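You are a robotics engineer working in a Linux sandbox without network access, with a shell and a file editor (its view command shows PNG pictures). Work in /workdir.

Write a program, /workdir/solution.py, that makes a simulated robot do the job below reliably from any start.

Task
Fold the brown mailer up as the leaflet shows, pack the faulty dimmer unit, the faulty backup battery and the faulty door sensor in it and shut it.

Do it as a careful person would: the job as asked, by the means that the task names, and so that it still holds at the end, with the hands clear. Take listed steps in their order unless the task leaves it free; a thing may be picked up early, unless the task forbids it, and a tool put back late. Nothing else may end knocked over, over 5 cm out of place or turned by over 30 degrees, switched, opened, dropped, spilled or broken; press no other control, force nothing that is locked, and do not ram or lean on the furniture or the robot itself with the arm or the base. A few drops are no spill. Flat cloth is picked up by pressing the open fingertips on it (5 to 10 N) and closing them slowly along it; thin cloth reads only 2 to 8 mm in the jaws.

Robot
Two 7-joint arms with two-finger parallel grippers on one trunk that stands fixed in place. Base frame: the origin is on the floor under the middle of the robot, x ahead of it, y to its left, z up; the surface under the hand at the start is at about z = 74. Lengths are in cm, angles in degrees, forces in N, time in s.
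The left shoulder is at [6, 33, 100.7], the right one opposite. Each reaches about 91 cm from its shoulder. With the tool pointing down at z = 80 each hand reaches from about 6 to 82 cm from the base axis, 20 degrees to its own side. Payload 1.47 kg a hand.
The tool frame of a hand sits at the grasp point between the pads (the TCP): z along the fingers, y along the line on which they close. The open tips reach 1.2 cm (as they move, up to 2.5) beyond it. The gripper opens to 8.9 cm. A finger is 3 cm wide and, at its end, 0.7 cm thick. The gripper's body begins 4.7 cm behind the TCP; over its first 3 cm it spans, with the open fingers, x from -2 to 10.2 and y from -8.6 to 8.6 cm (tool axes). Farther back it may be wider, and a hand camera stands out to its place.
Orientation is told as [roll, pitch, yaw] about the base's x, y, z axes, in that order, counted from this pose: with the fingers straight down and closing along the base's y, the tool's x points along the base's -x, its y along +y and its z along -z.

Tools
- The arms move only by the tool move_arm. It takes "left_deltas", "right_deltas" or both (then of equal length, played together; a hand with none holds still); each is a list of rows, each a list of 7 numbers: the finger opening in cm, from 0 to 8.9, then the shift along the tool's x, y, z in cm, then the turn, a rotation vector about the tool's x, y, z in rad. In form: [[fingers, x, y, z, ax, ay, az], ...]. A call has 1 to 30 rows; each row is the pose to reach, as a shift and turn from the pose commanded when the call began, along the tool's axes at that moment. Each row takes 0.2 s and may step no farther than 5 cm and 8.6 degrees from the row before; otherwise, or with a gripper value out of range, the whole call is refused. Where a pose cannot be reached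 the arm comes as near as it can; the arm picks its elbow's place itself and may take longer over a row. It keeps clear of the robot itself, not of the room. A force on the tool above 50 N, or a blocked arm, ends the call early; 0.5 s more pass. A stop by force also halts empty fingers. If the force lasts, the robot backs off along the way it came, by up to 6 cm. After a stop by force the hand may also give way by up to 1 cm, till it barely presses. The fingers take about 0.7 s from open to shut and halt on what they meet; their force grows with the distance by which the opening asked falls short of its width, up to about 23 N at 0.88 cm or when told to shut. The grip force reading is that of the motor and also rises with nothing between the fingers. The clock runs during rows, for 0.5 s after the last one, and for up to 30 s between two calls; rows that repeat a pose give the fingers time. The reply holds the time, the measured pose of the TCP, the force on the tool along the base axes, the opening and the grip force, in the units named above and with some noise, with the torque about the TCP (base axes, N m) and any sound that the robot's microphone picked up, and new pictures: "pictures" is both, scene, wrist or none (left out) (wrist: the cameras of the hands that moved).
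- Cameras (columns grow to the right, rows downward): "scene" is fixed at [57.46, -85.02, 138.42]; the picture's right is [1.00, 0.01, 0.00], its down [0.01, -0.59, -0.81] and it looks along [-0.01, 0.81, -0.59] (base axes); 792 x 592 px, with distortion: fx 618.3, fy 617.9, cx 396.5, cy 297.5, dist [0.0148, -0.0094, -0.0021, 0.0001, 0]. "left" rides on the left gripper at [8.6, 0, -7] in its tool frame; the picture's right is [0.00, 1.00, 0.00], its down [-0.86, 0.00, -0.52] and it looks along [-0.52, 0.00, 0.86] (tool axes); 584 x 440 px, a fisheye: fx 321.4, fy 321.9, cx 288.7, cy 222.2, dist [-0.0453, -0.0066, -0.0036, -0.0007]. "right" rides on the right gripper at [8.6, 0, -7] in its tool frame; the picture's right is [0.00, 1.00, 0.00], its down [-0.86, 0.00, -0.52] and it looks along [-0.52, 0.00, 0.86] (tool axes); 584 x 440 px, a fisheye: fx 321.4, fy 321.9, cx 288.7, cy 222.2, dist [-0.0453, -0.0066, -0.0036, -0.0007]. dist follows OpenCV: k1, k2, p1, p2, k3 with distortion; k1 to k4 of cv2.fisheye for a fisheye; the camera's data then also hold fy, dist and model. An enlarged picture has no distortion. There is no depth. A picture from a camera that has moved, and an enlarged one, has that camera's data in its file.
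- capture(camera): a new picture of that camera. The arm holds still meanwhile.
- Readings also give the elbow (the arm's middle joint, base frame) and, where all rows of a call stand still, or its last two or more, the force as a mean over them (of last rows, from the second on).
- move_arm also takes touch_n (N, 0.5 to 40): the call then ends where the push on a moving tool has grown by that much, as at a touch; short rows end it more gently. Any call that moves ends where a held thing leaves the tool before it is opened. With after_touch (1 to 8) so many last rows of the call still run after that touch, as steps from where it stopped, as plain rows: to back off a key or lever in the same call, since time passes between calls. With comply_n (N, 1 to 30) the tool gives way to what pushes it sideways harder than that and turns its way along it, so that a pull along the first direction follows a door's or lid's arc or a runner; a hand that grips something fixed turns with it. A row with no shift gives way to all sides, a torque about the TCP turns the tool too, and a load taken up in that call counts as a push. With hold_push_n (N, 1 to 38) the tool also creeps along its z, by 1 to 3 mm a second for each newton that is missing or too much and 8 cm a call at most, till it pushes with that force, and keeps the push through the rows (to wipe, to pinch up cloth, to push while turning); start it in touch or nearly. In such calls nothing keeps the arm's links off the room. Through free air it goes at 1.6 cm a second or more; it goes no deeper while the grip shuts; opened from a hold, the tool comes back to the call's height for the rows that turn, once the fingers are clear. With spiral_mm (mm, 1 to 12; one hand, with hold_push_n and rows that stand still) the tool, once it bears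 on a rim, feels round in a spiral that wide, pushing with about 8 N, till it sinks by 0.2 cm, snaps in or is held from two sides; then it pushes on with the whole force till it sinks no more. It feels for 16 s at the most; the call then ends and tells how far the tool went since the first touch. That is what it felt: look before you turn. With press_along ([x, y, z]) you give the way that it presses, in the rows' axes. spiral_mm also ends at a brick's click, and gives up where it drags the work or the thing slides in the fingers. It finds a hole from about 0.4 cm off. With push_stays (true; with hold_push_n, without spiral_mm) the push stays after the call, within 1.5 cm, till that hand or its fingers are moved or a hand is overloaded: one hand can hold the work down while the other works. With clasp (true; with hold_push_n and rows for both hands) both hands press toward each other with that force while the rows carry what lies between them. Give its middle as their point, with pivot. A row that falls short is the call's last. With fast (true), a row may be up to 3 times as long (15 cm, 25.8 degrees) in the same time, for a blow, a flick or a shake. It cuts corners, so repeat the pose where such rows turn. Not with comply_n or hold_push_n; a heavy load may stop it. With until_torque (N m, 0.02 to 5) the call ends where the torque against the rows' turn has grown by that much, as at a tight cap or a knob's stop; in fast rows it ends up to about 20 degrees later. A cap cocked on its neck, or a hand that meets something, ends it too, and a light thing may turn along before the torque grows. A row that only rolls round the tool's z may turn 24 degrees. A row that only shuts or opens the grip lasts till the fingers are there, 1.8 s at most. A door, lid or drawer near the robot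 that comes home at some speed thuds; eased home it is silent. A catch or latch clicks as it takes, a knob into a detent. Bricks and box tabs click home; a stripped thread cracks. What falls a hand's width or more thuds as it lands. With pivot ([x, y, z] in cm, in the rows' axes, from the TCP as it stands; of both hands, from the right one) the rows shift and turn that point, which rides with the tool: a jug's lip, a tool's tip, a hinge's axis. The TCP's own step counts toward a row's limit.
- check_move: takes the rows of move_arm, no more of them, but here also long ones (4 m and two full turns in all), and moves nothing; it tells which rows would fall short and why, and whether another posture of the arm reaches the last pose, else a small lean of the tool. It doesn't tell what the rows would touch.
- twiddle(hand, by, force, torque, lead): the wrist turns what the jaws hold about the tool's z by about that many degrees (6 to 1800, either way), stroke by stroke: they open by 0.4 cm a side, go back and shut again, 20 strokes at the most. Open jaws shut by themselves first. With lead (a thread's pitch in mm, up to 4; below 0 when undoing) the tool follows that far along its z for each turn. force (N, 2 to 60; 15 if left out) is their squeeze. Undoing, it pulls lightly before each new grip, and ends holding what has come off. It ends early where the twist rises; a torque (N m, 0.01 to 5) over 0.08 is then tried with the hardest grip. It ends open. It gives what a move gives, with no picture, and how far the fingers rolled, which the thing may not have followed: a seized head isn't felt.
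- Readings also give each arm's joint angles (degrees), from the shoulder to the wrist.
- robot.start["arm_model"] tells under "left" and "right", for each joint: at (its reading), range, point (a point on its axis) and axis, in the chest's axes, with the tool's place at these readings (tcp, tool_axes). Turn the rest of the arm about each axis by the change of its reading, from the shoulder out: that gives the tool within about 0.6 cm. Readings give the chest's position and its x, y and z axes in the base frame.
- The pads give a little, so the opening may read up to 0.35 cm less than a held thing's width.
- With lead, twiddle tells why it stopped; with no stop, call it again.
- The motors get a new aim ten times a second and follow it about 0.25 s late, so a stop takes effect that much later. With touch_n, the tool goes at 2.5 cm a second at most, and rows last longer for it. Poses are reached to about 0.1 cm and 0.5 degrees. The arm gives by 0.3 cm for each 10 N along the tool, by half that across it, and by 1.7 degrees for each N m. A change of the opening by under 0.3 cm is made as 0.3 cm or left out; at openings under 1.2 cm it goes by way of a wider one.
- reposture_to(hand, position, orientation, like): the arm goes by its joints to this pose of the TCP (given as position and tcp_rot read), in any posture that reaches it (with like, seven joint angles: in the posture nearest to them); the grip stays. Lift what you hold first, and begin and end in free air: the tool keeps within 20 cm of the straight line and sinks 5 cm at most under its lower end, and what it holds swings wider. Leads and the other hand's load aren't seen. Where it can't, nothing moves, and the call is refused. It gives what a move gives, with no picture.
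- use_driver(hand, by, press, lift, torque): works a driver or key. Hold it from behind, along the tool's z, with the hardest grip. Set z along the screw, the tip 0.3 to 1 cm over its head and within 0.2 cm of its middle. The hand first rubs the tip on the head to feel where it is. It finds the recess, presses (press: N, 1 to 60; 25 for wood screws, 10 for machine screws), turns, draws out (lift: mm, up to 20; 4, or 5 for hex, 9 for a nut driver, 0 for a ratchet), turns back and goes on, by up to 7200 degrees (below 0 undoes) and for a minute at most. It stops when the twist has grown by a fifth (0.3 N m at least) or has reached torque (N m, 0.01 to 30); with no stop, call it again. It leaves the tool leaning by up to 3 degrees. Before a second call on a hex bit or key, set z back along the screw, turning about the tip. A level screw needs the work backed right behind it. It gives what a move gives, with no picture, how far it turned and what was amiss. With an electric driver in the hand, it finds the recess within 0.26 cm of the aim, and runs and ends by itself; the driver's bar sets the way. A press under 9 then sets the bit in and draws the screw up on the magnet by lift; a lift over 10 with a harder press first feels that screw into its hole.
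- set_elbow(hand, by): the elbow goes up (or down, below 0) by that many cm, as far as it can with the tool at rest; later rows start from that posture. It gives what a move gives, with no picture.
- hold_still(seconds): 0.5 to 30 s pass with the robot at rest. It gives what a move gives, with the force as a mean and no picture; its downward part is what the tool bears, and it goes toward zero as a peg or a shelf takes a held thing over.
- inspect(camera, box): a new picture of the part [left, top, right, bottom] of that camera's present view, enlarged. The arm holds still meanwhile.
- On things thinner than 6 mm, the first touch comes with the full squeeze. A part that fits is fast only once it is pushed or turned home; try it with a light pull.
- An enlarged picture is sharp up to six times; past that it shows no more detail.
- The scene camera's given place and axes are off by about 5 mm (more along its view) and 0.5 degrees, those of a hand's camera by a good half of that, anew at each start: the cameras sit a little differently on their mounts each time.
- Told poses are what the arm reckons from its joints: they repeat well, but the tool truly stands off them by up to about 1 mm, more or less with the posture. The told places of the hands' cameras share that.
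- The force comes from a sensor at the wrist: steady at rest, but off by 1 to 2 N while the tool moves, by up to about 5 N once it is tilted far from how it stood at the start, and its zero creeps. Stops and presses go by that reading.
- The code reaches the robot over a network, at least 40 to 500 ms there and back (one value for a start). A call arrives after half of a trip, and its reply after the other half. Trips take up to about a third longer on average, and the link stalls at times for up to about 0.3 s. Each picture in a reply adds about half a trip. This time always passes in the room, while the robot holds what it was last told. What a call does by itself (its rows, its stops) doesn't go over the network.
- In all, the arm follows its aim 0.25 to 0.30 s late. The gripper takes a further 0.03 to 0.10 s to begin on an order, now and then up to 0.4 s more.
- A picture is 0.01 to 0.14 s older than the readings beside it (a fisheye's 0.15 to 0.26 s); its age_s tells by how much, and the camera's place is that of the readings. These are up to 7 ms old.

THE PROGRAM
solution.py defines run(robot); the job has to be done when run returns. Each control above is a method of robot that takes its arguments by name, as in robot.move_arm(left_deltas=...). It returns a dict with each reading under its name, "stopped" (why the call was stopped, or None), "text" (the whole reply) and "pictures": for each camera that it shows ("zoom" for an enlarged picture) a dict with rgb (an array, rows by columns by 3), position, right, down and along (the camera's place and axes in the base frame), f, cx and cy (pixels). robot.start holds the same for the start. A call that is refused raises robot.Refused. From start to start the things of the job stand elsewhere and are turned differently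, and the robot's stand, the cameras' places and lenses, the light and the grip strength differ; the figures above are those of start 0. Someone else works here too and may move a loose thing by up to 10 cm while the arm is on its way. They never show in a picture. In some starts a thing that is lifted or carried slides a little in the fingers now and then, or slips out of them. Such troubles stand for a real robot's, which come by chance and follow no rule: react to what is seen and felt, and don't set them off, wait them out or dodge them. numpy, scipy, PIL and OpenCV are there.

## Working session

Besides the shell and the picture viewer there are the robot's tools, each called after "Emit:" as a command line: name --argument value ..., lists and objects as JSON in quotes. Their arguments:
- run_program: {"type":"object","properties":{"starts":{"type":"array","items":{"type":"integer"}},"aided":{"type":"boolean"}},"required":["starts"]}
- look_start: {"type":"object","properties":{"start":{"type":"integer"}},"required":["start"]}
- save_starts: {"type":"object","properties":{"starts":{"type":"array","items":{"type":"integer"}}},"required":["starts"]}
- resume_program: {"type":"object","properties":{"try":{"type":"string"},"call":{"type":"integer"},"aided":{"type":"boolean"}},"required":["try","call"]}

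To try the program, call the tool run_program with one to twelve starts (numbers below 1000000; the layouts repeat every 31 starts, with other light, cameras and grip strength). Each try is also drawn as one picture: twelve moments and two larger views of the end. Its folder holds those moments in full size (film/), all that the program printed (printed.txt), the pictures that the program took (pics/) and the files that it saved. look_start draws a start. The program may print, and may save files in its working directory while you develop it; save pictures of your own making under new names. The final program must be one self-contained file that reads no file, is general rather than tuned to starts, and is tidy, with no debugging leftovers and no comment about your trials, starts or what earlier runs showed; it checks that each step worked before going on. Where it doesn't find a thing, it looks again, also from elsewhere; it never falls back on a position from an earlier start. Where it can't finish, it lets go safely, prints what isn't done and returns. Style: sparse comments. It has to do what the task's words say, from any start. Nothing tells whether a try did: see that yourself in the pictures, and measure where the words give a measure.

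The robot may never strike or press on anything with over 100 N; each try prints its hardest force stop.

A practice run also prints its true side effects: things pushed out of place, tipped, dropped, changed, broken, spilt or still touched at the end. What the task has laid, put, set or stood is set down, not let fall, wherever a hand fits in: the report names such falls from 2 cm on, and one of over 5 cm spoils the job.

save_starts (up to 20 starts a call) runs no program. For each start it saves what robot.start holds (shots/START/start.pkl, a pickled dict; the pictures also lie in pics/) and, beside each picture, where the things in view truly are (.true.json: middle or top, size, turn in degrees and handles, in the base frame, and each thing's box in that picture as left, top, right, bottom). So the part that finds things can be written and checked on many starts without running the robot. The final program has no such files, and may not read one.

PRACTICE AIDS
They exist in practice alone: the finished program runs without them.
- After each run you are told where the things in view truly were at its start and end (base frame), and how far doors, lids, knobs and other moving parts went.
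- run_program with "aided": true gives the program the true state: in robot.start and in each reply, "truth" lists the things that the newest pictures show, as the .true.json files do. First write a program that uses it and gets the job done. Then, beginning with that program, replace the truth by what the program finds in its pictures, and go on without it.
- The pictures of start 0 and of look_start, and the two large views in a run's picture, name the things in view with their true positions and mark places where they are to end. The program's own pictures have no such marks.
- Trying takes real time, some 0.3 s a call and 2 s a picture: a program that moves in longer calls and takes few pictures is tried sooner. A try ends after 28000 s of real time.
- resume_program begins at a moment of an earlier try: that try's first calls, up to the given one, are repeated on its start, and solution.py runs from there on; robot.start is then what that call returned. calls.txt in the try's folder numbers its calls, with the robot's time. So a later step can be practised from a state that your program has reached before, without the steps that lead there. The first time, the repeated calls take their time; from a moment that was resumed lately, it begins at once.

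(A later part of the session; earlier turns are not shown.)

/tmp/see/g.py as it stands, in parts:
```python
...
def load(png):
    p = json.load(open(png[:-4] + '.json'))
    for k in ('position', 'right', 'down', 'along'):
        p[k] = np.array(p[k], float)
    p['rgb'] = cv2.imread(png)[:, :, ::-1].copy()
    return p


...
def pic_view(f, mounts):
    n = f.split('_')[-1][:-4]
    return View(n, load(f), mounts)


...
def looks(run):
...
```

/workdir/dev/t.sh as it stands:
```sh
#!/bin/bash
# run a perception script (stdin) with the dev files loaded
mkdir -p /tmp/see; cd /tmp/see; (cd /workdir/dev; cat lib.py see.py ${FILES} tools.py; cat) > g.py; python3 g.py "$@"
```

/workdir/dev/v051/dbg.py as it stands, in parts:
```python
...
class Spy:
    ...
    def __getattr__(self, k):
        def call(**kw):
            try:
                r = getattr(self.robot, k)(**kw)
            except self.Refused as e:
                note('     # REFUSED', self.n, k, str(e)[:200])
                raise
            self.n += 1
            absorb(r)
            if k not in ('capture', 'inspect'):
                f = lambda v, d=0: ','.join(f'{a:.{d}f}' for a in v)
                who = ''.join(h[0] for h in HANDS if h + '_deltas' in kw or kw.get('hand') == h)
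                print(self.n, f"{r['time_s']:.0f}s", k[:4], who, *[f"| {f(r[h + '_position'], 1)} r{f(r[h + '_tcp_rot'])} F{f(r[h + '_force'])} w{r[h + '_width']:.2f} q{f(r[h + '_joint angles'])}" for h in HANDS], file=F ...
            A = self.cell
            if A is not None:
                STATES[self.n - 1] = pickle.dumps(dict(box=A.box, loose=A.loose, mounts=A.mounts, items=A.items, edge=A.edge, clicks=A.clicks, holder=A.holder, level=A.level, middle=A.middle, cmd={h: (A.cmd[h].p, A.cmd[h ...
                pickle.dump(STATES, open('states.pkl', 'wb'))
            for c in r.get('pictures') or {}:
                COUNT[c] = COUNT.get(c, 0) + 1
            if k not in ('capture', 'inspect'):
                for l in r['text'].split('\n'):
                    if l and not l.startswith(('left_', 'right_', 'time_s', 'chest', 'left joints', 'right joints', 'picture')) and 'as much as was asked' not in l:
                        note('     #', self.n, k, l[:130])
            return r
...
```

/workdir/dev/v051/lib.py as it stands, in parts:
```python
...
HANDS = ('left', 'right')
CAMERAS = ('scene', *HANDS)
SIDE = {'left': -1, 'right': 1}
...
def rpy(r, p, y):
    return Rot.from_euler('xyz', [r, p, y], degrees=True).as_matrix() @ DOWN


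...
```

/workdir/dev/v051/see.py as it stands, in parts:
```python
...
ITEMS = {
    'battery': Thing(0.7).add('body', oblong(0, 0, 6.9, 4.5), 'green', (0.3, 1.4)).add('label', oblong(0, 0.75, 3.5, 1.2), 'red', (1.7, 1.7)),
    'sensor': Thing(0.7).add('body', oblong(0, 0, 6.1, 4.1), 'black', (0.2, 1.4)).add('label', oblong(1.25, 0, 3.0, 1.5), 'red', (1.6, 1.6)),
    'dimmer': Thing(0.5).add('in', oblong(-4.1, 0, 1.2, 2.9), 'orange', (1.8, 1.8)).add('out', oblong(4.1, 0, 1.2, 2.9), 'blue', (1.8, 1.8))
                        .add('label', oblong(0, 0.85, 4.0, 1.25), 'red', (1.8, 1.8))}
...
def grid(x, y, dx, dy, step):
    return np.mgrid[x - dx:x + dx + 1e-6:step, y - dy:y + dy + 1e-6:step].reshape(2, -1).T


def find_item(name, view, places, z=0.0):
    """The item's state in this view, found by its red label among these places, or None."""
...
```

```bash
cd /workdir; for s in 0 1 18 19 21 5 9 15 25; do echo == $s; grep -E "RETRY|#|REFUSED" runs/051_start$s/log.txt | grep -v "heard: click, click" | cut -c1-190; grep -E "pinched|outward" runs/051_start$s/log.txt | sed -E 's/ e[0-9.]+ [0-9]+d//g; s/ t=[0-9]+//; s/ F[-0-9,]+//g' | tr '\n' ' '; echo; done
```

```text
== 0
[259] pinched | L w2.28 | R w0.27 [260] outward | L w0.95 | R w0.27 [280] pinched | L w0.91 | R w1.79 [281] outward | L w0.91 | R w0.91 
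== 1
     # 43 move_arm stopped in row 8 (left hand): the held thing left the tool; the commanded pose is now the measured one
[274] pinched | L w0.95 | R w0.32 [275] outward | L w0.92 | R w0.32 [295] pinched | L w0.92 | R w2.16 [296] outward | L w0.92 | R w0.92 
== 18
     # 134 move_arm stopped in row 3 (left hand): the held thing left the tool; the commanded pose is now the measured one
[264] pinched | L w1.64 | R w0.28 [265] outward | L w0.92 | R w0.32 [285] pinched | L w0.92 | R w1.84 [286] outward | L w0.92 | R w0.96 
== 19
     # 154 move_arm stopped in row 3 (left hand): the held thing left the tool; the commanded pose is now the measured one
[282] pinched | L w0.92 | R w0.32 [283] outward | L w0.92 | R w0.28 [303] pinched | L w0.92 | R w0.96 [304] outward | L w0.92 | R w0.92 
== 21
     # 81 move_arm left hand out of reach, approached as far as the arm can: row 1 (row 1: the arm is stretched; short by 0.5 cm and 0.0 degrees)
     # 153 move_arm stopped in row 3 (left hand): the held thing left the tool; the commanded pose is now the measured one
[271] pinched | L w0.96 | R w0.32 [272] outward | L w0.96 | R w0.32 [292] pinched | L w0.96 | R w0.92 [293] outward | L w0.96 | R w0.92 
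== 5
     # 131 move_arm stopped in row 3 (left hand): the held thing left the tool; the commanded pose is now the measured one
     # 180 move_arm stops so far: 1, the hardest at 50 N
     # 180 move_arm stopped in row 5 (right hand): the force on the tool passed its limit at 50 N (the readings are from after the stop); the commande
RETRY raise_front stopped in row 5 (right hand): the force on the tool passed its limit at 50 N (the readings are from after the stop); the commanded pose is now the measured one
     # 181 move_arm stops so far: 1, the hardest at 50 N
     # 182 move_arm stops so far: 1, the hardest at 50 N
     # 183 reposture_to stops so far: 1, the hardest at 50 N
     # 184 move_arm stops so far: 1, the hardest at 50 N
     # 185 move_arm stops so far: 1, the hardest at 50 N
     # 186 reposture_to stops so far: 1, the hardest at 50 N
     # 187 hold_still stops so far: 1, the hardest at 50 N
     # 191 move_arm stops so far: 1, the hardest at 50 N
     # 192 reposture_to stops so far: 1, the hardest at 50 N
     # 193 move_arm stops so far: 1, the hardest at 50 N
     # 194 move_arm stops so far: 1, the hardest at 50 N
     # 195 move_arm stops so far: 1, the hardest at 50 N
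     # 196 move_arm stops so far: 1, the hardest at 50 N
     # 197 move_arm stops so far: 1, the hardest at 50 N
     # 198 move_arm stops so far: 1, the hardest at 50 N
     # 199 hold_still stops so far: 1, the hardest at 50 N
     # 203 reposture_to stops so far: 1, the hardest at 50 N
     # 204 move_arm stops so far: 1, the hardest at 50 N
     # 205 move_arm stops so far: 1, the hardest at 50 N
     # 206 move_arm stops so far: 1, the hardest at 50 N
     # 207 move_arm stops so far: 1, the hardest at 50 N
     # 208 move_arm stops so far: 1, the hardest at 50 N
     # 209 reposture_to stops so far: 1, the hardest at 50 N
     # 210 hold_still stops so far: 1, the hardest at 50 N
     # 214 move_arm stops so far: 1, the hardest at 50 N
     # 215 hold_still stops so far: 1, the hardest at 50 N
     # 219 move_arm stops so far: 1, the hardest at 50 N
     # 220 reposture_to stops so far: 1, the hardest at 50 N
     # 221 move_arm stops so far: 1, the hardest at 50 N
     # 222 move_arm stops so far: 1, the hardest at 50 N
     # 223 hold_still stops so far: 1, the hardest at 50 N
     # 224 move_arm stops so far: 1, the hardest at 50 N
     # 225 move_arm stops so far: 1, the hardest at 50 N
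     # 226 hold_still stops so far: 1, the hardest at 50 N
     # 227 move_arm stops so far: 1, the hardest at 50 N
     # 228 move_arm stops so far: 1, the hardest at 50 N
     # 229 hold_still stops so far: 1, the hardest at 50 N
     # 233 move_arm stops so far: 1, the hardest at 50 N
     # 234 move_arm stops so far: 1, the hardest at 50 N
     # 235 reposture_to stops so far: 1, the hardest at 50 N
     # 236 move_arm stops so far: 1, the hardest at 50 N
     # 237 move_arm stops so far: 1, the hardest at 50 N
     # 238 move_arm stops so far: 1, the hardest at 50 N
     # 239 move_arm stops so far: 1, the hardest at 50 N
     # 240 reposture_to stops so far: 1, the hardest at 50 N
     # 241 hold_still stops so far: 1, the hardest at 50 N
     # 245 move_arm stops so far: 1, the hardest at 50 N
     # 246 reposture_to stops so far: 1, the hardest at 50 N
     # 247 move_arm stops so far: 1, the hardest at 50 N
     # 248 move_arm stops so far: 1, the hardest at 50 N
     # 249 hold_still stops so far: 1, the hardest at 50 N
     # 250 move_arm stops so far: 1, the hardest at 50 N
     # 251 move_arm stops so far: 1, the hardest at 50 N
     # 252 hold_still stops so far: 1, the hardest at 50 N
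     # 253 move_arm stops so far: 1, the hardest at 50 N
     # 254 move_arm stops so far: 1, the hardest at 50 N
     # 255 hold_still stops so far: 1, the hardest at 50 N
     # 259 move_arm stops so far: 1, the hardest at 50 N
     # 260 hold_still stops so far: 1, the hardest at 50 N
     # 264 move_arm stops so far: 1, the hardest at 50 N
     # 265 reposture_to stops so far: 1, the hardest at 50 N
     # 266 move_arm stops so far: 1, the hardest at 50 N
     # 267 move_arm stops so far: 1, the hardest at 50 N
     # 268 move_arm stops so far: 1, the hardest at 50 N
     # 269 hold_still stops so far: 1, the hardest at 50 N
     # 270 move_arm stops so far: 1, the hardest at 50 N
     # 271 move_arm stops so far: 1, the hardest at 50 N
     # 272 reposture_to stops so far: 1, the hardest at 50 N
     # 273 hold_still stops so far: 1, the hardest at 50 N
     # 277 move_arm stops so far: 1, the hardest at 50 N
     # 278 reposture_to stops so far: 1, the hardest at 50 N
     # 279 move_arm stops so far: 1, the hardest at 50 N
     # 280 move_arm stops so far: 1, the hardest at 50 N
     # 281 move_arm stops so far: 1, the hardest at 50 N
     # 282 move_arm stops so far: 1, the hardest at 50 N
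     # 283 move_arm stops so far: 1, the hardest at 50 N
     # 284 move_arm stops so far: 1, the hardest at 50 N
     # 285 move_arm stops so far: 1, the hardest at 50 N
     # 286 move_arm stops so far: 1, the hardest at 50 N
     # 287 move_arm stops so far: 1, the hardest at 50 N
     # 288 move_arm stops so far: 1, the hardest at 50 N
     # 289 move_arm stops so far: 1, the hardest at 50 N
     # 290 move_arm stops so far: 1, the hardest at 50 N
     # 291 move_arm stops so far: 1, the hardest at 50 N
     # 292 move_arm stops so far: 1, the hardest at 50 N
     # 293 reposture_to stops so far: 1, the hardest at 50 N
     # 294 hold_still stops so far: 1, the hardest at 50 N
     # 298 move_arm stops so far: 1, the hardest at 50 N
     # 299 reposture_to stops so far: 1, the hardest at 50 N
     # 300 move_arm stops so far: 1, the hardest at 50 N
     # 301 move_arm stops so far: 1, the hardest at 50 N
     # 302 move_arm stops so far: 1, the hardest at 50 N
     # 303 move_arm stops so far: 1, the hardest at 50 N
     # 304 move_arm stops so far: 1, the hardest at 50 N
     # 305 move_arm stops so far: 1, the hardest at 50 N
     # 306 move_arm stops so far: 1, the hardest at 50 N
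     # 307 move_arm stops so far: 1, the hardest at 50 N
     # 308 move_arm stops so far: 1, the hardest at 50 N
     # 309 move_arm stops so far: 1, the hardest at 50 N
     # 310 move_arm stops so far: 1, the hardest at 50 N
     # 311 move_arm stops so far: 1, the hardest at 50 N
     # 312 move_arm stops so far: 1, the hardest at 50 N
     # 313 move_arm stops so far: 1, the hardest at 50 N
     # 314 reposture_to stops so far: 1, the hardest at 50 N
     # 315 move_arm stops so far: 1, the hardest at 50 N
     # 316 move_arm stops so far: 1, the hardest at 50 N
     # 317 reposture_to stops so far: 1, the hardest at 50 N
     # 318 hold_still stops so far: 1, the hardest at 50 N
     # 322 move_arm stops so far: 1, the hardest at 50 N
     # 323 reposture_to stops so far: 1, the hardest at 50 N
     # 324 move_arm stops so far: 1, the hardest at 50 N
     # 325 hold_still stops so far: 1, the hardest at 50 N
     # 327 move_arm stops so far: 1, the hardest at 50 N
     # 328 move_arm stops so far: 1, the hardest at 50 N
     # 329 move_arm stops so far: 1, the hardest at 50 N
     # 330 move_arm stops so far: 1, the hardest at 50 N
     # 331 hold_still stops so far: 1, the hardest at 50 N
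     # 335 move_arm stops so far: 1, the hardest at 50 N
     # 336 move_arm stops so far: 1, the hardest at 50 N
     # 337 move_arm stops so far: 1, the hardest at 50 N
     # 338 move_arm stops so far: 1, the hardest at 50 N
     # 339 hold_still stops so far: 1, the hardest at 50 N
     # 341 move_arm stops so far: 1, the hardest at 50 N
     # 342 move_arm stops so far: 1, the hardest at 50 N
     # 343 reposture_to stops so far: 1, the hardest at 50 N
     # 344 hold_still stops so far: 1, the hardest at 50 N
     # 348 move_arm stops so far: 1, the hardest at 50 N
     # 349 reposture_to stops so far: 1, the hardest at 50 N
     # 350 move_arm stops so far: 1, the hardest at 50 N
     # 351 hold_still stops so far: 1, the hardest at 50 N
     # 353 move_arm stops so far: 1, the hardest at 50 N
     # 354 move_arm stops so far: 1, the hardest at 50 N
     # 355 move_arm stops so far: 1, the hardest at 50 N
     # 356 move_arm stops so far: 1, the hardest at 50 N
     # 357 hold_still stops so far: 1, the hardest at 50 N
     # 361 move_arm stops so far: 1, the hardest at 50 N
     # 362 move_arm stops so far: 1, the hardest at 50 N
     # 363 move_arm stops so far: 1, the hardest at 50 N
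     # 364 move_arm stops so far: 1, the hardest at 50 N
     # 365 hold_still stops so far: 1, the hardest at 50 N
     # 367 move_arm stops so far: 1, the hardest at 50 N
     # 368 move_arm stops so far: 1, the hardest at 50 N
     # 369 reposture_to stops so far: 1, the hardest at 50 N
     # 370 hold_still stops so far: 1, the hardest at 50 N
     # 374 move_arm stops so far: 1, the hardest at 50 N
     # 375 reposture_to stops so far: 1, the hardest at 50 N
     # 376 move_arm stops so far: 1, the hardest at 50 N
     # 377 hold_still stops so far: 1, the hardest at 50 N
     # 379 move_arm stops so far: 1, the hardest at 50 N
     # 380 move_arm stops so far: 1, the hardest at 50 N
     # 381 move_arm stops so far: 1, the hardest at 50 N
     # 382 move_arm stops so far: 1, the hardest at 50 N
     # 383 hold_still stops so far: 1, the hardest at 50 N
     # 387 move_arm stops so far: 1, the hardest at 50 N
     # 388 move_arm stops so far: 1, the hardest at 50 N
     # 389 move_arm stops so far: 1, the hardest at 50 N
     # 390 move_arm stops so far: 1, the hardest at 50 N
     # 391 hold_still stops so far: 1, the hardest at 50 N
     # 393 move_arm stops so far: 1, the hardest at 50 N
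     # 394 move_arm stops so far: 1, the hardest at 50 N
     # 395 reposture_to stops so far: 1, the hardest at 50 N
     # 396 hold_still stops so far: 1, the hardest at 50 N
     # 400 move_arm stops so far: 1, the hardest at 50 N
     # 401 reposture_to stops so far: 1, the hardest at 50 N
     # 402 move_arm stops so far: 1, the hardest at 50 N
     # 403 move_arm stops so far: 1, the hardest at 50 N
     # 404 move_arm stops so far: 1, the hardest at 50 N
     # 405 hold_still stops so far: 1, the hardest at 50 N
     # 409 move_arm stops so far: 1, the hardest at 50 N
     # 410 reposture_to stops so far: 1, the hardest at 50 N
     # 411 move_arm stops so far: 1, the hardest at 50 N
     # 412 move_arm stops so far: 1, the hardest at 50 N
     # 413 move_arm stops so far: 1, the hardest at 50 N
     # 414 move_arm stops so far: 1, the hardest at 50 N
     # 415 move_arm stops so far: 1, the hardest at 50 N
     # 416 reposture_to stops so far: 1, the hardest at 50 N
     # 417 hold_still stops so far: 1, the hardest at 50 N
     # 421 move_arm stops so far: 1, the hardest at 50 N
     # 422 reposture_to stops so far: 1, the hardest at 50 N
     # 423 move_arm stops so far: 1, the hardest at 50 N
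     # 424 move_arm stops so far: 1, the hardest at 50 N
     # 425 move_arm stops so far: 1, the hardest at 50 N
     # 426 hold_still stops so far: 1, the hardest at 50 N
     # 427 move_arm stops so far: 1, the hardest at 50 N
     # 428 move_arm stops so far: 1, the hardest at 50 N
     # 429 reposture_to stops so far: 1, the hardest at 50 N
     # 430 hold_still stops so far: 1, the hardest at 50 N
     # 434 move_arm stops so far: 1, the hardest at 50 N
     # 435 reposture_to stops so far: 1, the hardest at 50 N
     # 436 move_arm stops so far: 1, the hardest at 50 N
     # 437 move_arm stops so far: 1, the hardest at 50 N
     # 438 move_arm stops so far: 1, the hardest at 50 N
     # 439 move_arm stops so far: 1, the hardest at 50 N
     # 440 move_arm stops so far: 1, the hardest at 50 N
     # 441 reposture_to stops so far: 1, the hardest at 50 N
     # 442 hold_still stops so far: 1, the hardest at 50 N
     # 446 move_arm stops so far: 1, the hardest at 50 N
     # 447 reposture_to stops so far: 1, the hardest at 50 N
     # 448 move_arm stops so far: 1, the hardest at 50 N
     # 449 move_arm stops so far: 1, the hardest at 50 N
     # 450 move_arm stops so far: 1, the hardest at 50 N
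     # 451 hold_still stops so far: 1, the hardest at 50 N
     # 452 move_arm stops so far: 1, the hardest at 50 N
     # 453 move_arm stops so far: 1, the hardest at 50 N
     # 454 reposture_to stops so far: 1, the hardest at 50 N
     # 455 hold_still stops so far: 1, the hardest at 50 N
     # 459 move_arm stops so far: 1, the hardest at 50 N
     # 460 hold_still stops so far: 1, the hardest at 50 N
     # 464 move_arm stops so far: 1, the hardest at 50 N
     # 465 move_arm stops so far: 1, the hardest at 50 N
     # 466 reposture_to stops so far: 1, the hardest at 50 N
     # 467 move_arm stops so far: 1, the hardest at 50 N
     # 468 hold_still stops so far: 1, the hardest at 50 N
     # 472 move_arm stops so far: 1, the hardest at 50 N
     # 473 reposture_to stops so far: 1, the hardest at 50 N
     # 474 move_arm stops so far: 1, the hardest at 50 N
     # 475 move_arm stops so far: 1, the hardest at 50 N
     # 476 move_arm stops so far: 1, the hardest at 50 N
     # 477 move_arm stops so far: 1, the hardest at 50 N
     # 479 move_arm stops so far: 1, the hardest at 50 N
     # 480 move_arm stops so far: 1, the hardest at 50 N
     # 481 hold_still stops so far: 1, the hardest at 50 N
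     # 483 move_arm stops so far: 1, the hardest at 50 N
     # 484 move_arm stops so far: 1, the hardest at 50 N
     # 485 reposture_to stops so far: 1, the hardest at 50 N
     # 486 hold_still stops so far: 1, the hardest at 50 N
[287] pinched | L w0.96 | R w0.28 [288] outward | L w0.92 | R w0.28 [308] pinched | L w0.92 | R w1.72 [309] outward | L w0.92 | R w0.96 
== 9
     # 43 move_arm stopped in row 7 (left hand): the held thing left the tool; the commanded pose is now the measured one
     # 143 move_arm stopped in row 3 (left hand): the held thing left the tool; the commanded pose is now the measured one
     # 316 move_arm stopped in row 10 (left hand): the held thing left the tool; the commanded pose is now the measured one
RETRY pack battery it did not hold
     # 395 move_arm stopped in row 6 (left hand): the held thing left the tool; the commanded pose is now the measured one
RETRY pack dimmer it did not hold
[273] pinched | L w0.96 | R w0.29 [274] outward | L w0.93 | R w0.32 [294] pinched | L w0.93 | R w0.96 [295] outward | L w0.93 | R w0.96 
== 15
[261] pinched | L w0.96 | R w0.32 [262] outward | L w0.93 | R w0.32 [282] pinched | L w0.93 | R w1.79 [283] outward | L w0.93 | R w0.96 
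== 25
     # 179 move_arm stops so far: 1, the hardest at 50 N
     # 179 move_arm stopped in row 5 (right hand): the force on the tool passed its limit at 50 N (the readings are from after the stop); the commande
RETRY raise_front stopped in row 5 (right hand): the force on the tool passed its limit at 50 N (the readings are from after the stop); the commanded pose is now the measured one
     # 180 move_arm stops so far: 1, the hardest at 50 N
     # 181 move_arm stops so far: 1, the hardest at 50 N
     # 182 reposture_to stops so far: 1, the hardest at 50 N
     # 183 move_arm stops so far: 1, the hardest at 50 N
     # 184 move_arm stops so far: 1, the hardest at 50 N
     # 185 reposture_to stops so far: 1, the hardest at 50 N
     # 186 hold_still stops so far: 1, the hardest at 50 N
     # 190 move_arm stops so far: 1, the hardest at 50 N
     # 191 reposture_to stops so far: 1, the hardest at 50 N
     # 192 move_arm stops so far: 1, the hardest at 50 N
     # 193 move_arm stops so far: 1, the hardest at 50 N
     # 194 move_arm stops so far: 1, the hardest at 50 N
     # 195 move_arm stops so far: 1, the hardest at 50 N
     # 196 move_arm stops so far: 1, the hardest at 50 N
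     # 197 hold_still stops so far: 1, the hardest at 50 N
     # 201 reposture_to stops so far: 1, the hardest at 50 N
     # 202 move_arm stops so far: 1, the hardest at 50 N
     # 203 move_arm stops so far: 1, the hardest at 50 N
     # 204 move_arm stops so far: 1, the hardest at 50 N
     # 205 move_arm stops so far: 1, the hardest at 50 N
     # 206 move_arm stops so far: 1, the hardest at 50 N
     # 207 reposture_to stops so far: 1, the hardest at 50 N
     # 208 hold_still stops so far: 1, the hardest at 50 N
     # 212 move_arm stops so far: 1, the hardest at 50 N
     # 213 hold_still stops so far: 1, the hardest at 50 N
     # 217 move_arm stops so far: 1, the hardest at 50 N
     # 218 reposture_to stops so far: 1, the hardest at 50 N
     # 219 move_arm stops so far: 1, the hardest at 50 N
     # 220 move_arm stops so far: 1, the hardest at 50 N
     # 221 hold_still stops so far: 1, the hardest at 50 N
     # 222 move_arm stops so far: 1, the hardest at 50 N
     # 223 move_arm stops so far: 1, the hardest at 50 N
     # 224 hold_still stops so far: 1, the hardest at 50 N
     # 225 move_arm stops so far: 1, the hardest at 50 N
     # 226 move_arm stops so far: 1, the hardest at 50 N
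     # 227 hold_still stops so far: 1, the hardest at 50 N
     # 231 move_arm stops so far: 1, the hardest at 50 N
     # 232 move_arm stops so far: 1, the hardest at 50 N
     # 233 reposture_to stops so far: 1, the hardest at 50 N
     # 234 move_arm stops so far: 1, the hardest at 50 N
     # 235 move_arm stops so far: 1, the hardest at 50 N
     # 236 move_arm stops so far: 1, the hardest at 50 N
     # 237 move_arm stops so far: 1, the hardest at 50 N
     # 238 reposture_to stops so far: 1, the hardest at 50 N
     # 239 hold_still stops so far: 1, the hardest at 50 N
     # 243 move_arm stops so far: 1, the hardest at 50 N
     # 244 reposture_to stops so far: 1, the hardest at 50 N
     # 245 move_arm stops so far: 1, the hardest at 50 N
     # 246 move_arm stops so far: 1, the hardest at 50 N
     # 247 hold_still stops so far: 1, the hardest at 50 N
     # 248 move_arm stops so far: 1, the hardest at 50 N
     # 249 move_arm stops so far: 1, the hardest at 50 N
     # 250 hold_still stops so far: 1, the hardest at 50 N
     # 251 move_arm stops so far: 1, the hardest at 50 N
     # 252 move_arm stops so far: 1, the hardest at 50 N
     # 253 hold_still stops so far: 1, the hardest at 50 N
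     # 257 move_arm stops so far: 1, the hardest at 50 N
     # 258 hold_still stops so far: 1, the hardest at 50 N
     # 262 move_arm stops so far: 1, the hardest at 50 N
     # 263 reposture_to stops so far: 1, the hardest at 50 N
     # 264 move_arm stops so far: 1, the hardest at 50 N
     # 265 move_arm stops so far: 1, the hardest at 50 N
     # 266 move_arm stops so far: 1, the hardest at 50 N
     # 267 hold_still stops so far: 1, the hardest at 50 N
     # 268 move_arm stops so far: 1, the hardest at 50 N
     # 269 move_arm stops so far: 1, the hardest at 50 N
     # 270 reposture_to stops so far: 1, the hardest at 50 N
     # 271 hold_still stops so far: 1, the hardest at 50 N
     # 275 move_arm stops so far: 1, the hardest at 50 N
     # 276 reposture_to stops so far: 1, the hardest at 50 N
     # 277 move_arm stops so far: 1, the hardest at 50 N
     # 278 move_arm stops so far: 1, the hardest at 50 N
     # 279 move_arm stops so far: 1, the hardest at 50 N
     # 280 move_arm stops so far: 1, the hardest at 50 N
     # 281 move_arm stops so far: 1, the hardest at 50 N
     # 282 move_arm stops so far: 1, the hardest at 50 N
     # 283 move_arm stops so far: 1, the hardest at 50 N
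     # 284 move_arm stops so far: 1, the hardest at 50 N
     # 285 move_arm stops so far: 1, the hardest at 50 N
     # 286 move_arm stops so far: 1, the hardest at 50 N
     # 287 move_arm stops so far: 1, the hardest at 50 N
     # 288 move_arm stops so far: 1, the hardest at 50 N
     # 289 move_arm stops so far: 1, the hardest at 50 N
     # 290 move_arm stops so far: 1, the hardest at 50 N
     # 291 reposture_to stops so far: 1, the hardest at 50 N
     # 292 hold_still stops so far: 1, the hardest at 50 N
     # 296 move_arm stops so far: 1, the hardest at 50 N
     # 297 reposture_to stops so far: 1, the hardest at 50 N
     # 298 move_arm stops so far: 1, the hardest at 50 N
     # 299 move_arm stops so far: 1, the hardest at 50 N
     # 300 move_arm stops so far: 1, the hardest at 50 N
     # 301 move_arm stops so far: 1, the hardest at 50 N
     # 302 move_arm stops so far: 1, the hardest at 50 N
     # 303 move_arm stops so far: 1, the hardest at 50 N
     # 304 move_arm stops so far: 1, the hardest at 50 N
     # 305 move_arm stops so far: 1, the hardest at 50 N
     # 306 move_arm stops so far: 1, the hardest at 50 N
     # 307 move_arm stops so far: 1, the hardest at 50 N
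     # 308 move_arm stops so far: 1, the hardest at 50 N
     # 309 move_arm stops so far: 1, the hardest at 50 N
     # 310 move_arm stops so far: 1, the hardest at 50 N
     # 311 move_arm stops so far: 1, the hardest at 50 N
     # 312 reposture_to stops so far: 1, the hardest at 50 N
     # 313 move_arm stops so far: 1, the hardest at 50 N
     # 314 move_arm stops so far: 1, the hardest at 50 N
     # 315 reposture_to stops so far: 1, the hardest at 50 N
     # 316 hold_still stops so far: 1, the hardest at 50 N
     # 320 move_arm stops so far: 1, the hardest at 50 N
     # 321 reposture_to stops so far: 1, the hardest at 50 N
     # 322 move_arm stops so far: 1, the hardest at 50 N
     # 323 hold_still stops so far: 1, the hardest at 50 N
     # 325 move_arm stops so far: 1, the hardest at 50 N
     # 326 move_arm stops so far: 1, the hardest at 50 N
     # 327 move_arm stops so far: 1, the hardest at 50 N
     # 328 move_arm stops so far: 1, the hardest at 50 N
     # 329 hold_still stops so far: 1, the hardest at 50 N
     # 333 move_arm stops so far: 1, the hardest at 50 N
     # 334 move_arm stops so far: 1, the hardest at 50 N
     # 335 move_arm stops so far: 1, the hardest at 50 N
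     # 336 move_arm stops so far: 1, the hardest at 50 N
     # 337 hold_still stops so far: 1, the hardest at 50 N
     # 339 move_arm stops so far: 1, the hardest at 50 N
     # 340 move_arm stops so far: 1, the hardest at 50 N
     # 341 reposture_to stops so far: 1, the hardest at 50 N
     # 342 hold_still stops so far: 1, the hardest at 50 N
     # 346 move_arm stops so far: 1, the hardest at 50 N
     # 347 reposture_to stops so far: 1, the hardest at 50 N
     # 348 move_arm stops so far: 1, the hardest at 50 N
     # 349 hold_still stops so far: 1, the hardest at 50 N
     # 351 move_arm stops so far: 1, the hardest at 50 N
     # 352 move_arm stops so far: 1, the hardest at 50 N
     # 353 move_arm stops so far: 1, the hardest at 50 N
     # 354 move_arm stops so far: 1, the hardest at 50 N
     # 355 hold_still stops so far: 1, the hardest at 50 N
     # 359 move_arm stops so far: 1, the hardest at 50 N
     # 360 move_arm stops so far: 1, the hardest at 50 N
     # 361 move_arm stops so far: 1, the hardest at 50 N
     # 362 move_arm stops so far: 1, the hardest at 50 N
     # 363 hold_still stops so far: 1, the hardest at 50 N
     # 365 move_arm stops so far: 1, the hardest at 50 N
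     # 366 move_arm stops so far: 1, the hardest at 50 N
     # 367 reposture_to stops so far: 1, the hardest at 50 N
     # 368 hold_still stops so far: 1, the hardest at 50 N
     # 372 move_arm stops so far: 1, the hardest at 50 N
     # 373 reposture_to stops so far: 1, the hardest at 50 N
     # 374 move_arm stops so far: 1, the hardest at 50 N
     # 375 hold_still stops so far: 1, the hardest at 50 N
     # 377 move_arm stops so far: 1, the hardest at 50 N
     # 378 move_arm stops so far: 1, the hardest at 50 N
     # 379 move_arm stops so far: 1, the hardest at 50 N
     # 380 move_arm stops so far: 1, the hardest at 50 N
     # 381 hold_still stops so far: 1, the hardest at 50 N
     # 385 move_arm stops so far: 1, the hardest at 50 N
     # 386 move_arm stops so far: 1, the hardest at 50 N
     # 387 move_arm stops so far: 1, the hardest at 50 N
     # 388 move_arm stops so far: 1, the hardest at 50 N
     # 389 hold_still stops so far: 1, the hardest at 50 N
     # 391 move_arm stops so far: 1, the hardest at 50 N
     # 392 move_arm stops so far: 1, the hardest at 50 N
     # 393 reposture_to stops so far: 1, the hardest at 50 N
     # 394 hold_still stops so far: 1, the hardest at 50 N
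     # 398 move_arm stops so far: 1, the hardest at 50 N
     # 399 reposture_to stops so far: 1, the hardest at 50 N
     # 400 move_arm stops so far: 1, the hardest at 50 N
     # 401 move_arm stops so far: 1, the hardest at 50 N
     # 402 move_arm stops so far: 1, the hardest at 50 N
     # 403 hold_still stops so far: 1, the hardest at 50 N
     # 407 move_arm stops so far: 1, the hardest at 50 N
     # 408 reposture_to stops so far: 1, the hardest at 50 N
     # 409 move_arm stops so far: 1, the hardest at 50 N
     # 410 move_arm stops so far: 1, the hardest at 50 N
     # 411 move_arm stops so far: 1, the hardest at 50 N
     # 412 move_arm stops so far: 1, the hardest at 50 N
     # 413 move_arm stops so far: 1, the hardest at 50 N
     # 414 reposture_to stops so far: 1, the hardest at 50 N
     # 415 hold_still stops so far: 1, the hardest at 50 N
     # 419 move_arm stops so far: 1, the hardest at 50 N
     # 420 reposture_to stops so far: 1, the hardest at 50 N
     # 421 move_arm stops so far: 1, the hardest at 50 N
     # 422 move_arm stops so far: 1, the hardest at 50 N
     # 423 move_arm stops so far: 1, the hardest at 50 N
     # 424 hold_still stops so far: 1, the hardest at 50 N
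     # 425 move_arm stops so far: 1, the hardest at 50 N
     # 426 move_arm stops so far: 1, the hardest at 50 N
     # 427 reposture_to stops so far: 1, the hardest at 50 N
     # 428 hold_still stops so far: 1, the hardest at 50 N
     # 432 move_arm stops so far: 1, the hardest at 50 N
     # 433 reposture_to stops so far: 1, the hardest at 50 N
     # 434 move_arm stops so far: 1, the hardest at 50 N
     # 435 move_arm stops so far: 1, the hardest at 50 N
     # 436 move_arm stops so far: 1, the hardest at 50 N
     # 437 move_arm stops so far: 1, the hardest at 50 N
     # 438 move_arm stops so far: 1, the hardest at 50 N
     # 439 reposture_to stops so far: 1, the hardest at 50 N
     # 440 hold_still stops so far: 1, the hardest at 50 N
     # 444 move_arm stops so far: 1, the hardest at 50 N
     # 445 reposture_to stops so far: 1, the hardest at 50 N
     # 446 move_arm stops so far: 1, the hardest at 50 N
     # 447 move_arm stops so far: 1, the hardest at 50 N
     # 448 move_arm stops so far: 1, the hardest at 50 N
     # 449 hold_still stops so far: 1, the hardest at 50 N
     # 450 move_arm stops so far: 1, the hardest at 50 N
     # 451 move_arm stops so far: 1, the hardest at 50 N
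     # 452 reposture_to stops so far: 1, the hardest at 50 N
     # 453 hold_still stops so far: 1, the hardest at 50 N
     # 457 move_arm stops so far: 1, the hardest at 50 N
     # 458 hold_still stops so far: 1, the hardest at 50 N
     # 462 move_arm stops so far: 1, the hardest at 50 N
     # 463 move_arm stops so far: 1, the hardest at 50 N
     # 464 reposture_to stops so far: 1, the hardest at 50 N
     # 465 move_arm stops so far: 1, the hardest at 50 N
     # 466 hold_still stops so far: 1, the hardest at 50 N
     # 470 move_arm stops so far: 1, the hardest at 50 N
     # 471 reposture_to stops so far: 1, the hardest at 50 N
     # 472 move_arm stops so far: 1, the hardest at 50 N
     # 473 move_arm stops so far: 1, the hardest at 50 N
     # 474 move_arm stops so far: 1, the hardest at 50 N
     # 475 move_arm stops so far: 1, the hardest at 50 N
     # 477 move_arm stops so far: 1, the hardest at 50 N
     # 478 move_arm stops so far: 1, the hardest at 50 N
     # 479 hold_still stops so far: 1, the hardest at 50 N
     # 481 move_arm stops so far: 1, the hardest at 50 N
     # 482 move_arm stops so far: 1, the hardest at 50 N
     # 483 reposture_to stops so far: 1, the hardest at 50 N
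     # 484 hold_still stops so far: 1, the hardest at 50 N
[285] pinched | L w0.92 | R w0.32 [286] outward | L w0.97 | R w0.27 [306] pinched | L w0.92 | R w0.97 [307] outward | L w0.92 | R w0.92 
```

```bash
cd /workdir; sed -i "s/'right joints', 'picture'))/'right joints', 'picture', 'stops so far'))/" dev/dbg.py; sed -i '/stops so far/d' runs/051_start*/log.txt; grep "sensor\[" runs/051_start17/log.txt | cut -c1-100; for s in 5 25; do awk '/DONE overfold/{p=1} /DONE raise_front/{p=0} p' runs/051_start$s/log.txt | cut -c1-150; done; awk '$1>=172 && $1<=181' runs/051_start5/full.txt | cut -c1-190
```

```text
   sensor[16] 48.7,-18.0,-107 err -0.1,0.0,0.5 1.00 9
   sensor[52] 48.7,-18.0,-108 err -0.1,-0.0,0.1 1.00 1
   sensor[60] 50.6,-40.8,-92 err -0.1,-0.1,0.0 1.00 1
   sensor[110] 49.2,42.9,85 err -1.5,83.6,176.8 0.52 1
   sensor[138] 50.6,-40.7,-92 err -0.1,-0.0,0.5 0.95 1
   sensor[143] 50.6,-40.7,-92 err -0.1,-0.0,-0.2 1.00 1
   sensor[149] 50.6,-35.1,-92 err -0.1,0.0,-0.2 1.00 1
   sensor[153] 50.6,-35.1,-92 err -0.1,-0.0,-0.2 1.00 1
   sensor[162] 49.1,-43.1,-90 err -0.0,-0.1,0.1 1.00 1
DONE overfold_back 164 274.80
[171] base held t=289 | R e0.9 0d F-5,-3,19 w0.00
   look[175] 46.1,-1.5,-90 err 0.0,-0.0,-0.2 back=92/92 Lbe=-46/-41 Rbe=-57/-41 0.55
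     # 180 move_arm stopped in row 5 (right hand): the force on the tool passed its limit at 50 N (the readings are from after the stop); the commande
RETRY raise_front stopped in row 5 (right hand): the force on the tool passed its limit at 50 N (the readings are from after the stop); the commanded 
   look[190] 48.2,-1.7,-99 err 0.0,-0.0,-0.0 front=0/44 back=86/88 0.67
[198] base held t=340 | R e1.1 0d F-4,-2,19 w0.00
   look[202] 48.3,-1.7,-99 err 0.0,-0.0,0.4 front=0/44 back=86/86 Lbe=-38/-41 0.48
[207] free t=356 | L e0.3 1d F-0,0,3 w0.28
   look[213] 48.6,-1.4,-98 err -0.0,0.0,-0.3 back=87/88 0.78
DONE overfold_back 163 318.60
[170] base held t=332 | R e0.9 0d F-6,-2,18 w0.00
   look[174] 46.1,-1.6,-91 err -0.0,-0.1,0.4 back=92/93 Rbe=-55/-43 0.57
     # 179 move_arm stopped in row 5 (right hand): the force on the tool passed its limit at 50 N (the readings are from after the stop); the commande
RETRY raise_front stopped in row 5 (right hand): the force on the tool passed its limit at 50 N (the readings are from after the stop); the commanded 
   look[189] 48.5,-1.9,-100 err -0.0,-0.1,-0.2 front=0/44 back=86/89 0.61
[196] base held t=384 | R e0.8 0d F-6,-3,19 w0.00
   look[200] 48.6,-1.9,-100 err 0.1,-0.1,0.1 front=0/44 back=87/87 Rbe=-49/-43 0.41
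[205] free t=402 | L e0.3 1d w0.27
   look[211] 49.0,-1.5,-100 err 0.1,-0.0,0.3 back=87/87 0.74
172 290s hold  | 46.4,16.1,82.7 r0,-25,-90 F0,-0,-1 w8.88 q1,6,14,139,41,37,70 | 45.6,-5.4,77.1 r0,-30,89 F-5,-3,19 w0.00 q14,20,16,133,60,24,64
176 294s move l | 52.0,34.0,99.0 r0,-25,-90 F0,-0,-1 w8.88 q-13,1,0,114,26,73,67 | 45.6,-5.4,77.1 r0,-30,89 F-5,-3,20 w0.00 q14,20,16,133,60,24,64
177 296s repo l | 52.0,34.0,98.9 r28,0,-90 F-1,1,0 w8.88 q-2,-20,1,144,2,28,87 | 45.6,-5.4,77.1 r0,-30,89 F-4,-3,19 w0.00 q14,20,16,133,60,24,64
178 299s move l | 35.3,4.8,84.3 r28,-0,-90 F-1,0,0 w8.88 q-20,-21,73,156,-9,14,154 | 45.6,-5.4,77.1 r-0,-30,89 F-3,-2,18 w0.00 q14,20,16,133,60,24,64
179 304s move l | 42.5,4.3,80.2 r0,-20,-90 F-2,1,-1 w3.96 q-117,-13,152,136,50,29,82 | 46.0,-5.3,77.1 r-1,-30,90 F2,0,15 w0.00 q14,20,16,133,61,24,63
180 306s move l | 41.1,4.2,80.3 r1,-20,-92 F-2,1,-1 w0.32 q-115,-10,152,139,50,27,82 | 46.1,-5.3,77.2 r-0,-30,89 F4,1,2 w0.00 q14,20,16,132,60,24,64
181 309s move l | 41.0,6.8,87.7 r1,-20,-91 F0,0,-1 w2.48 q-112,6,144,142,25,34,101 | 46.0,-5.3,77.1 r-0,-30,89 F1,1,0 w0.00 q14,20,16,132,60,24,64
```

```bash
cd /workdir; for d in runs/051_start{0,1,9,15,19,21,18,5,25} runs/050_start{3,14,20}; do n=$(grep -m1 "base held" $d/log.txt | sed -E 's/\[([0-9]+)\].*/\1/'); echo "== $d $(grep -A1 -m1 'base held' $d/log.txt | tail -1 | cut -c1-50)"; awk -v n=$n '$1>=n+8 && $1<=n+9' $d/full.txt | cut -c1-190; done; awk '$1>=203 && $1<=207' runs/051_start5/full.txt | cut -c1-190
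```

```text
== runs/051_start0    look[173] 46.5,-1.5,-90 err 0.1,-0.0,0.3 back=9
177 307s move l | 42.9,4.3,80.0 r0,-20,-90 F-2,0,-1 w3.91 q-118,-13,154,136,50,29,83 | 46.4,-5.4,77.0 r-1,-30,90 F2,0,14 w0.00 q14,20,16,132,61,24,63
178 309s move l | 41.2,4.1,80.1 r1,-20,-91 F2,-3,0 w0.30 q-113,-11,150,139,51,27,83 | 46.3,-5.4,77.1 r-1,-30,90 F0,-0,14 w0.00 q14,20,15,132,60,24,63
== runs/051_start1    look[188] 46.3,-1.3,-90 err 0.0,-0.0,-0.1 back=
192 336s move l | 42.7,4.4,80.0 r0,-20,-90 F-3,1,0 w4.00 q-117,-13,152,136,50,29,82 | 46.4,-5.1,77.1 r-1,-30,90 F1,0,14 w0.00 q14,21,16,132,60,24,64
193 338s move l | 41.1,4.3,80.1 r1,-20,-91 F2,-2,0 w0.32 q-115,-11,152,139,50,26,82 | 46.3,-5.0,77.1 r-0,-30,90 F-0,-0,15 w0.00 q14,21,16,132,60,24,64
== runs/051_start9    look[187] 46.4,-1.7,-90 err 0.1,-0.1,-0.4 back=
191 296s move l | 42.8,4.1,80.2 r0,-20,-91 F-2,0,-1 w3.90 q-119,-13,154,135,49,30,82 | 46.3,-5.5,77.1 r-1,-30,89 F1,-1,14 w0.00 q15,20,15,132,61,24,63
192 298s move l | 41.2,4.0,80.2 r1,-20,-92 F2,-2,0 w0.32 q-113,-11,150,138,51,28,82 | 46.2,-5.5,77.1 r-0,-30,89 F1,-1,14 w0.00 q15,20,14,132,60,25,64
== runs/051_start15    look[175] 46.2,-1.4,-91 err -0.1,0.1,0.4 back=9
179 288s move l | 42.6,4.5,79.8 r0,-20,-90 F-2,1,-0 w4.00 q-120,-13,154,136,50,29,82 | 46.0,-5.2,77.1 r-1,-30,90 F-1,-1,16 w0.00 q15,20,15,133,62,23,62
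180 290s move l | 40.9,4.4,79.9 r1,-20,-92 F1,-2,0 w0.35 q-117,-11,155,140,50,26,82 | 46.0,-5.2,77.1 r-0,-30,89 F1,-1,16 w0.00 q15,20,15,132,61,25,63
== runs/051_start19    look[196] 46.2,-1.6,-91 err 0.0,0.0,0.5 back=93
200 391s move l | 42.7,4.0,80.1 r0,-20,-90 F-3,0,-1 w3.96 q-118,-13,153,136,50,29,82 | 46.0,-5.3,77.1 r-1,-30,89 F2,-1,14 w0.00 q14,20,16,133,61,23,63
201 393s move l | 41.0,4.0,80.2 r1,-20,-92 F1,-2,-0 w0.32 q-116,-11,153,139,50,27,82 | 45.9,-5.3,77.1 r0,-30,90 F0,-1,16 w0.00 q14,20,16,132,60,24,64
== runs/051_start21    look[198] 46.3,-1.6,-91 err 0.0,-0.0,0.4 back=9
202 332s move l | 42.8,4.1,80.0 r0,-20,-91 F-3,1,-1 w3.88 q-120,-13,154,135,49,29,82 | 46.1,-5.5,77.1 r-1,-30,89 F0,-1,15 w0.00 q13,20,17,133,60,23,64
203 334s move l | 41.2,4.0,80.2 r1,-20,-92 F1,-3,0 w0.32 q-114,-11,151,139,51,27,81 | 46.1,-5.4,77.1 r-0,-30,89 F2,-0,14 w0.00 q13,20,16,132,60,24,64
== runs/051_start18    look[178] 51.3,-1.3,-90 err 0.1,-0.0,0.4 back=9
182 333s move l | 47.5,4.5,80.0 r0,-20,-90 F-2,1,-0 w3.92 q-134,-18,164,127,44,32,84 | 51.2,-5.2,77.1 r-1,-30,90 F3,0,14 w0.00 q12,26,15,123,51,26,69
183 335s move l | 45.8,4.3,80.0 r1,-20,-90 F0,-1,0 w0.32 q-125,-17,157,131,48,31,82 | 51.0,-5.2,77.1 r-0,-30,90 F1,0,14 w0.00 q12,26,15,123,50,27,69
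== runs/051_start5    look[175] 46.1,-1.5,-90 err 0.0,-0.0,-0.2 back=
179 304s move l | 42.5,4.3,80.2 r0,-20,-90 F-2,1,-1 w3.96 q-117,-13,152,136,50,29,82 | 46.0,-5.3,77.1 r-1,-30,90 F2,0,15 w0.00 q14,20,16,133,61,24,63
180 306s move l | 41.1,4.2,80.3 r1,-20,-92 F-2,1,-1 w0.32 q-115,-10,152,139,50,27,82 | 46.1,-5.3,77.2 r-0,-30,89 F4,1,2 w0.00 q14,20,16,132,60,24,64
== runs/051_start25    look[174] 46.1,-1.6,-91 err -0.0,-0.1,0.4 back=
178 350s move l | 42.5,4.2,80.1 r0,-20,-91 F-2,1,-1 w3.97 q-117,-13,152,136,50,30,82 | 45.9,-5.4,77.1 r-1,-30,89 F1,0,14 w0.00 q14,20,17,133,61,23,63
179 351s move l | 41.2,4.1,80.3 r1,-20,-92 F-4,-0,1 w0.32 q-115,-11,152,139,50,28,82 | 46.1,-5.5,77.2 r-0,-30,89 F3,0,1 w0.00 q13,20,16,133,60,24,64
== runs/050_start3    look[196] 46.4,-1.5,-90 err 0.0,-0.1,-0.2 back=
200 352s move l | 42.7,4.2,80.1 r0,-20,-91 F-2,1,-0 w3.96 q-119,-13,154,136,49,30,83 | 46.2,-5.2,77.1 r-1,-30,90 F-0,-2,16 w0.00 q14,20,16,132,61,24,63
201 353s move l | 41.1,4.0,80.2 r1,-20,-91 F1,-2,0 w0.32 q-116,-11,154,139,50,27,83 | 46.3,-5.3,77.1 r-0,-30,90 F2,-1,16 w0.00 q14,20,15,132,60,25,64
== runs/050_start14    look[198] 45.9,-1.6,-91 err 0.0,-0.0,-0.1 back=
202 323s move l | 42.4,4.3,79.9 r0,-20,-91 F-2,0,-0 w3.96 q-118,-13,153,136,50,30,82 | 45.7,-5.3,77.1 r-1,-30,89 F0,-1,16 w0.00 q16,19,14,133,63,24,63
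203 325s move l | 40.7,4.3,80.0 r2,-20,-92 F3,-1,-0 w0.39 q-115,-10,152,140,50,26,81 | 45.6,-5.3,77.1 r0,-30,89 F1,-2,16 w0.00 q16,20,14,133,62,25,63
== runs/050_start20    look[175] 45.9,-1.5,-92 err -0.0,0.1,-0.6 back=
179 297s move l | 42.5,4.2,80.2 r0,-20,-92 F-3,-0,-0 w3.92 q-118,-13,153,136,50,30,81 | 45.6,-5.3,77.1 r-1,-30,88 F2,0,14 w0.00 q14,19,16,134,63,22,63
180 298s move l | 40.8,4.2,80.2 r1,-20,-93 F1,-3,-0 w0.32 q-115,-10,152,139,50,27,81 | 45.6,-5.3,77.1 r-0,-30,88 F2,-0,15 w0.00 q14,20,16,133,62,23,64
203 344s repo l | 51.9,34.0,98.9 r28,0,-99 F-1,1,-0 w8.88 q-3,-19,0,144,11,29,70 | 47.4,-5.5,77.1 r-0,-30,81 F-4,-2,19 w0.00 q14,21,17,132,65,19,67
204 347s move l | 38.6,5.9,84.3 r28,-0,-98 F-1,1,0 w8.88 q-31,-20,80,156,7,6,127 | 47.4,-5.5,77.1 r-0,-30,81 F-4,-2,19 w0.00 q14,21,17,132,65,19,67
205 352s move l | 45.6,4.4,80.2 r0,-20,-99 F-2,1,-3 w3.92 q-129,-17,159,129,45,36,76 | 47.5,-5.5,77.1 r-1,-30,81 F-2,-1,19 w0.00 q14,21,17,132,66,19,67
206 354s move l | 44.0,4.6,80.3 r1,-20,-100 F2,-3,-1 w0.36 q-120,-15,152,132,49,34,73 | 47.6,-5.4,77.1 r-0,-31,81 F0,-1,18 w0.00 q14,21,17,132,65,20,67
207 356s move r | 44.0,4.7,80.3 r0,-20,-98 F-0,0,3 w0.28 q-120,-15,152,132,48,35,74 | 46.5,-10.4,85.8 r-0,-30,81 F2,1,0 w0.00 q11,2,11,139,51,32,79
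```

```bash
cd /workdir; cat > /tmp/reach.py <<'E'
rows=[]
for f in glob.glob('/workdir/runs/05[01]_*/full.txt'):
    for l in open(f):
        for h,part in zip(HANDS,l.split('|')[1:]):
            t=part.split(); p=np.array(t[0].split(','),float); R=rpy(*map(float,t[1][1:].split(','))); q=np.array(t[4][1:].split(','),float)
            if q[3]<60: rows.append((q[3],np.linalg.norm(p-24.6*R[:,2]-[6,-33*SIDE[h],100.7]),q[4],q[5]))
rows=np.array(rows)
for a in range(10,60,4):
    m=(rows[:,0]>=a)&(rows[:,0]<a+4)
    if m.any(): print(a,m.sum(),rows[m,1].min().round(1),rows[m,1].max().round(1))
E
dev/t.sh < /tmp/reach.py
cat > /tmp/shares.py <<'E'
import collections
out=collections.defaultdict(list); t0=time.time()
for d in sorted(glob.glob('/workdir/runs/051_*')):
    ks=list(looks(d.split('/')[-1]+'' ))  if 0 else None
    fs={c:sorted(glob.glob(f'{d}/pics/*_{c}.png'),key=lambda f:int(f.split('/')[-1].split('_')[0])) for c in CAMERAS}
    K=pickle.load(open(d+'/kept.pkl','rb'))
    for k in K[:7:2]:
        for c in CAMERAS:
            off=int(fs[c][0].split('/')[-1].startswith('000')); v=pic_view(fs[c][k['count'][c]-1+off],k['mounts'])
            for name in ITEMS:
                it=find_item(name,v,grid(68,0,28,62,0.3))
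                if it:
                    T=k['truth'][name]; ok=np.hypot(it['x']-T['x'],it['y']-T['y'])<1
                    out[name,c=='scene',ok].append(round(float(it['share']),2))
for k in sorted(out): print(k,len(out[k]),sorted(out[k])[:8] if k[2] else sorted(out[k])[-8:])
print(time.time()-t0)
E
dev/t.sh < /tmp/shares.py
```

```text
14 3 72.2 72.2
18 4 72.2 72.4
22 9 72.3 72.6
26 6 72.2 72.5
30 5 72.0 72.3
34 4 71.9 72.1
38 9 71.1 71.7
42 5 71.1 71.3
46 15 70.6 71.2
50 17 70.2 70.7
54 25 69.1 70.4
58 21 68.7 69.4
('battery', False, np.False_) 1 [0.52]
('battery', False, np.True_) 26 [0.6, 0.6, 0.65, 0.65, 0.7, 0.7, 0.7, 0.7]
('battery', True, np.True_) 21 [0.54, 0.61, 0.63, 0.63, 0.63, 0.72, 0.83, 0.85]
('dimmer', False, np.True_) 29 [0.95, 0.95, 1.0, 1.0, 1.0, 1.0, 1.0, 1.0]
('dimmer', True, np.True_) 21 [0.52, 0.65, 0.79, 0.79, 0.81, 0.81, 0.88, 0.88]
('sensor', False, np.False_) 2 [0.52, 0.52]
('sensor', False, np.True_) 14 [0.57, 0.64, 0.67, 0.7, 0.7, 0.7, 0.7, 0.7]
('sensor', True, np.True_) 30 [0.6, 0.8, 0.8, 0.8, 0.8, 0.81, 0.83, 0.88]
21.85194730758667
```

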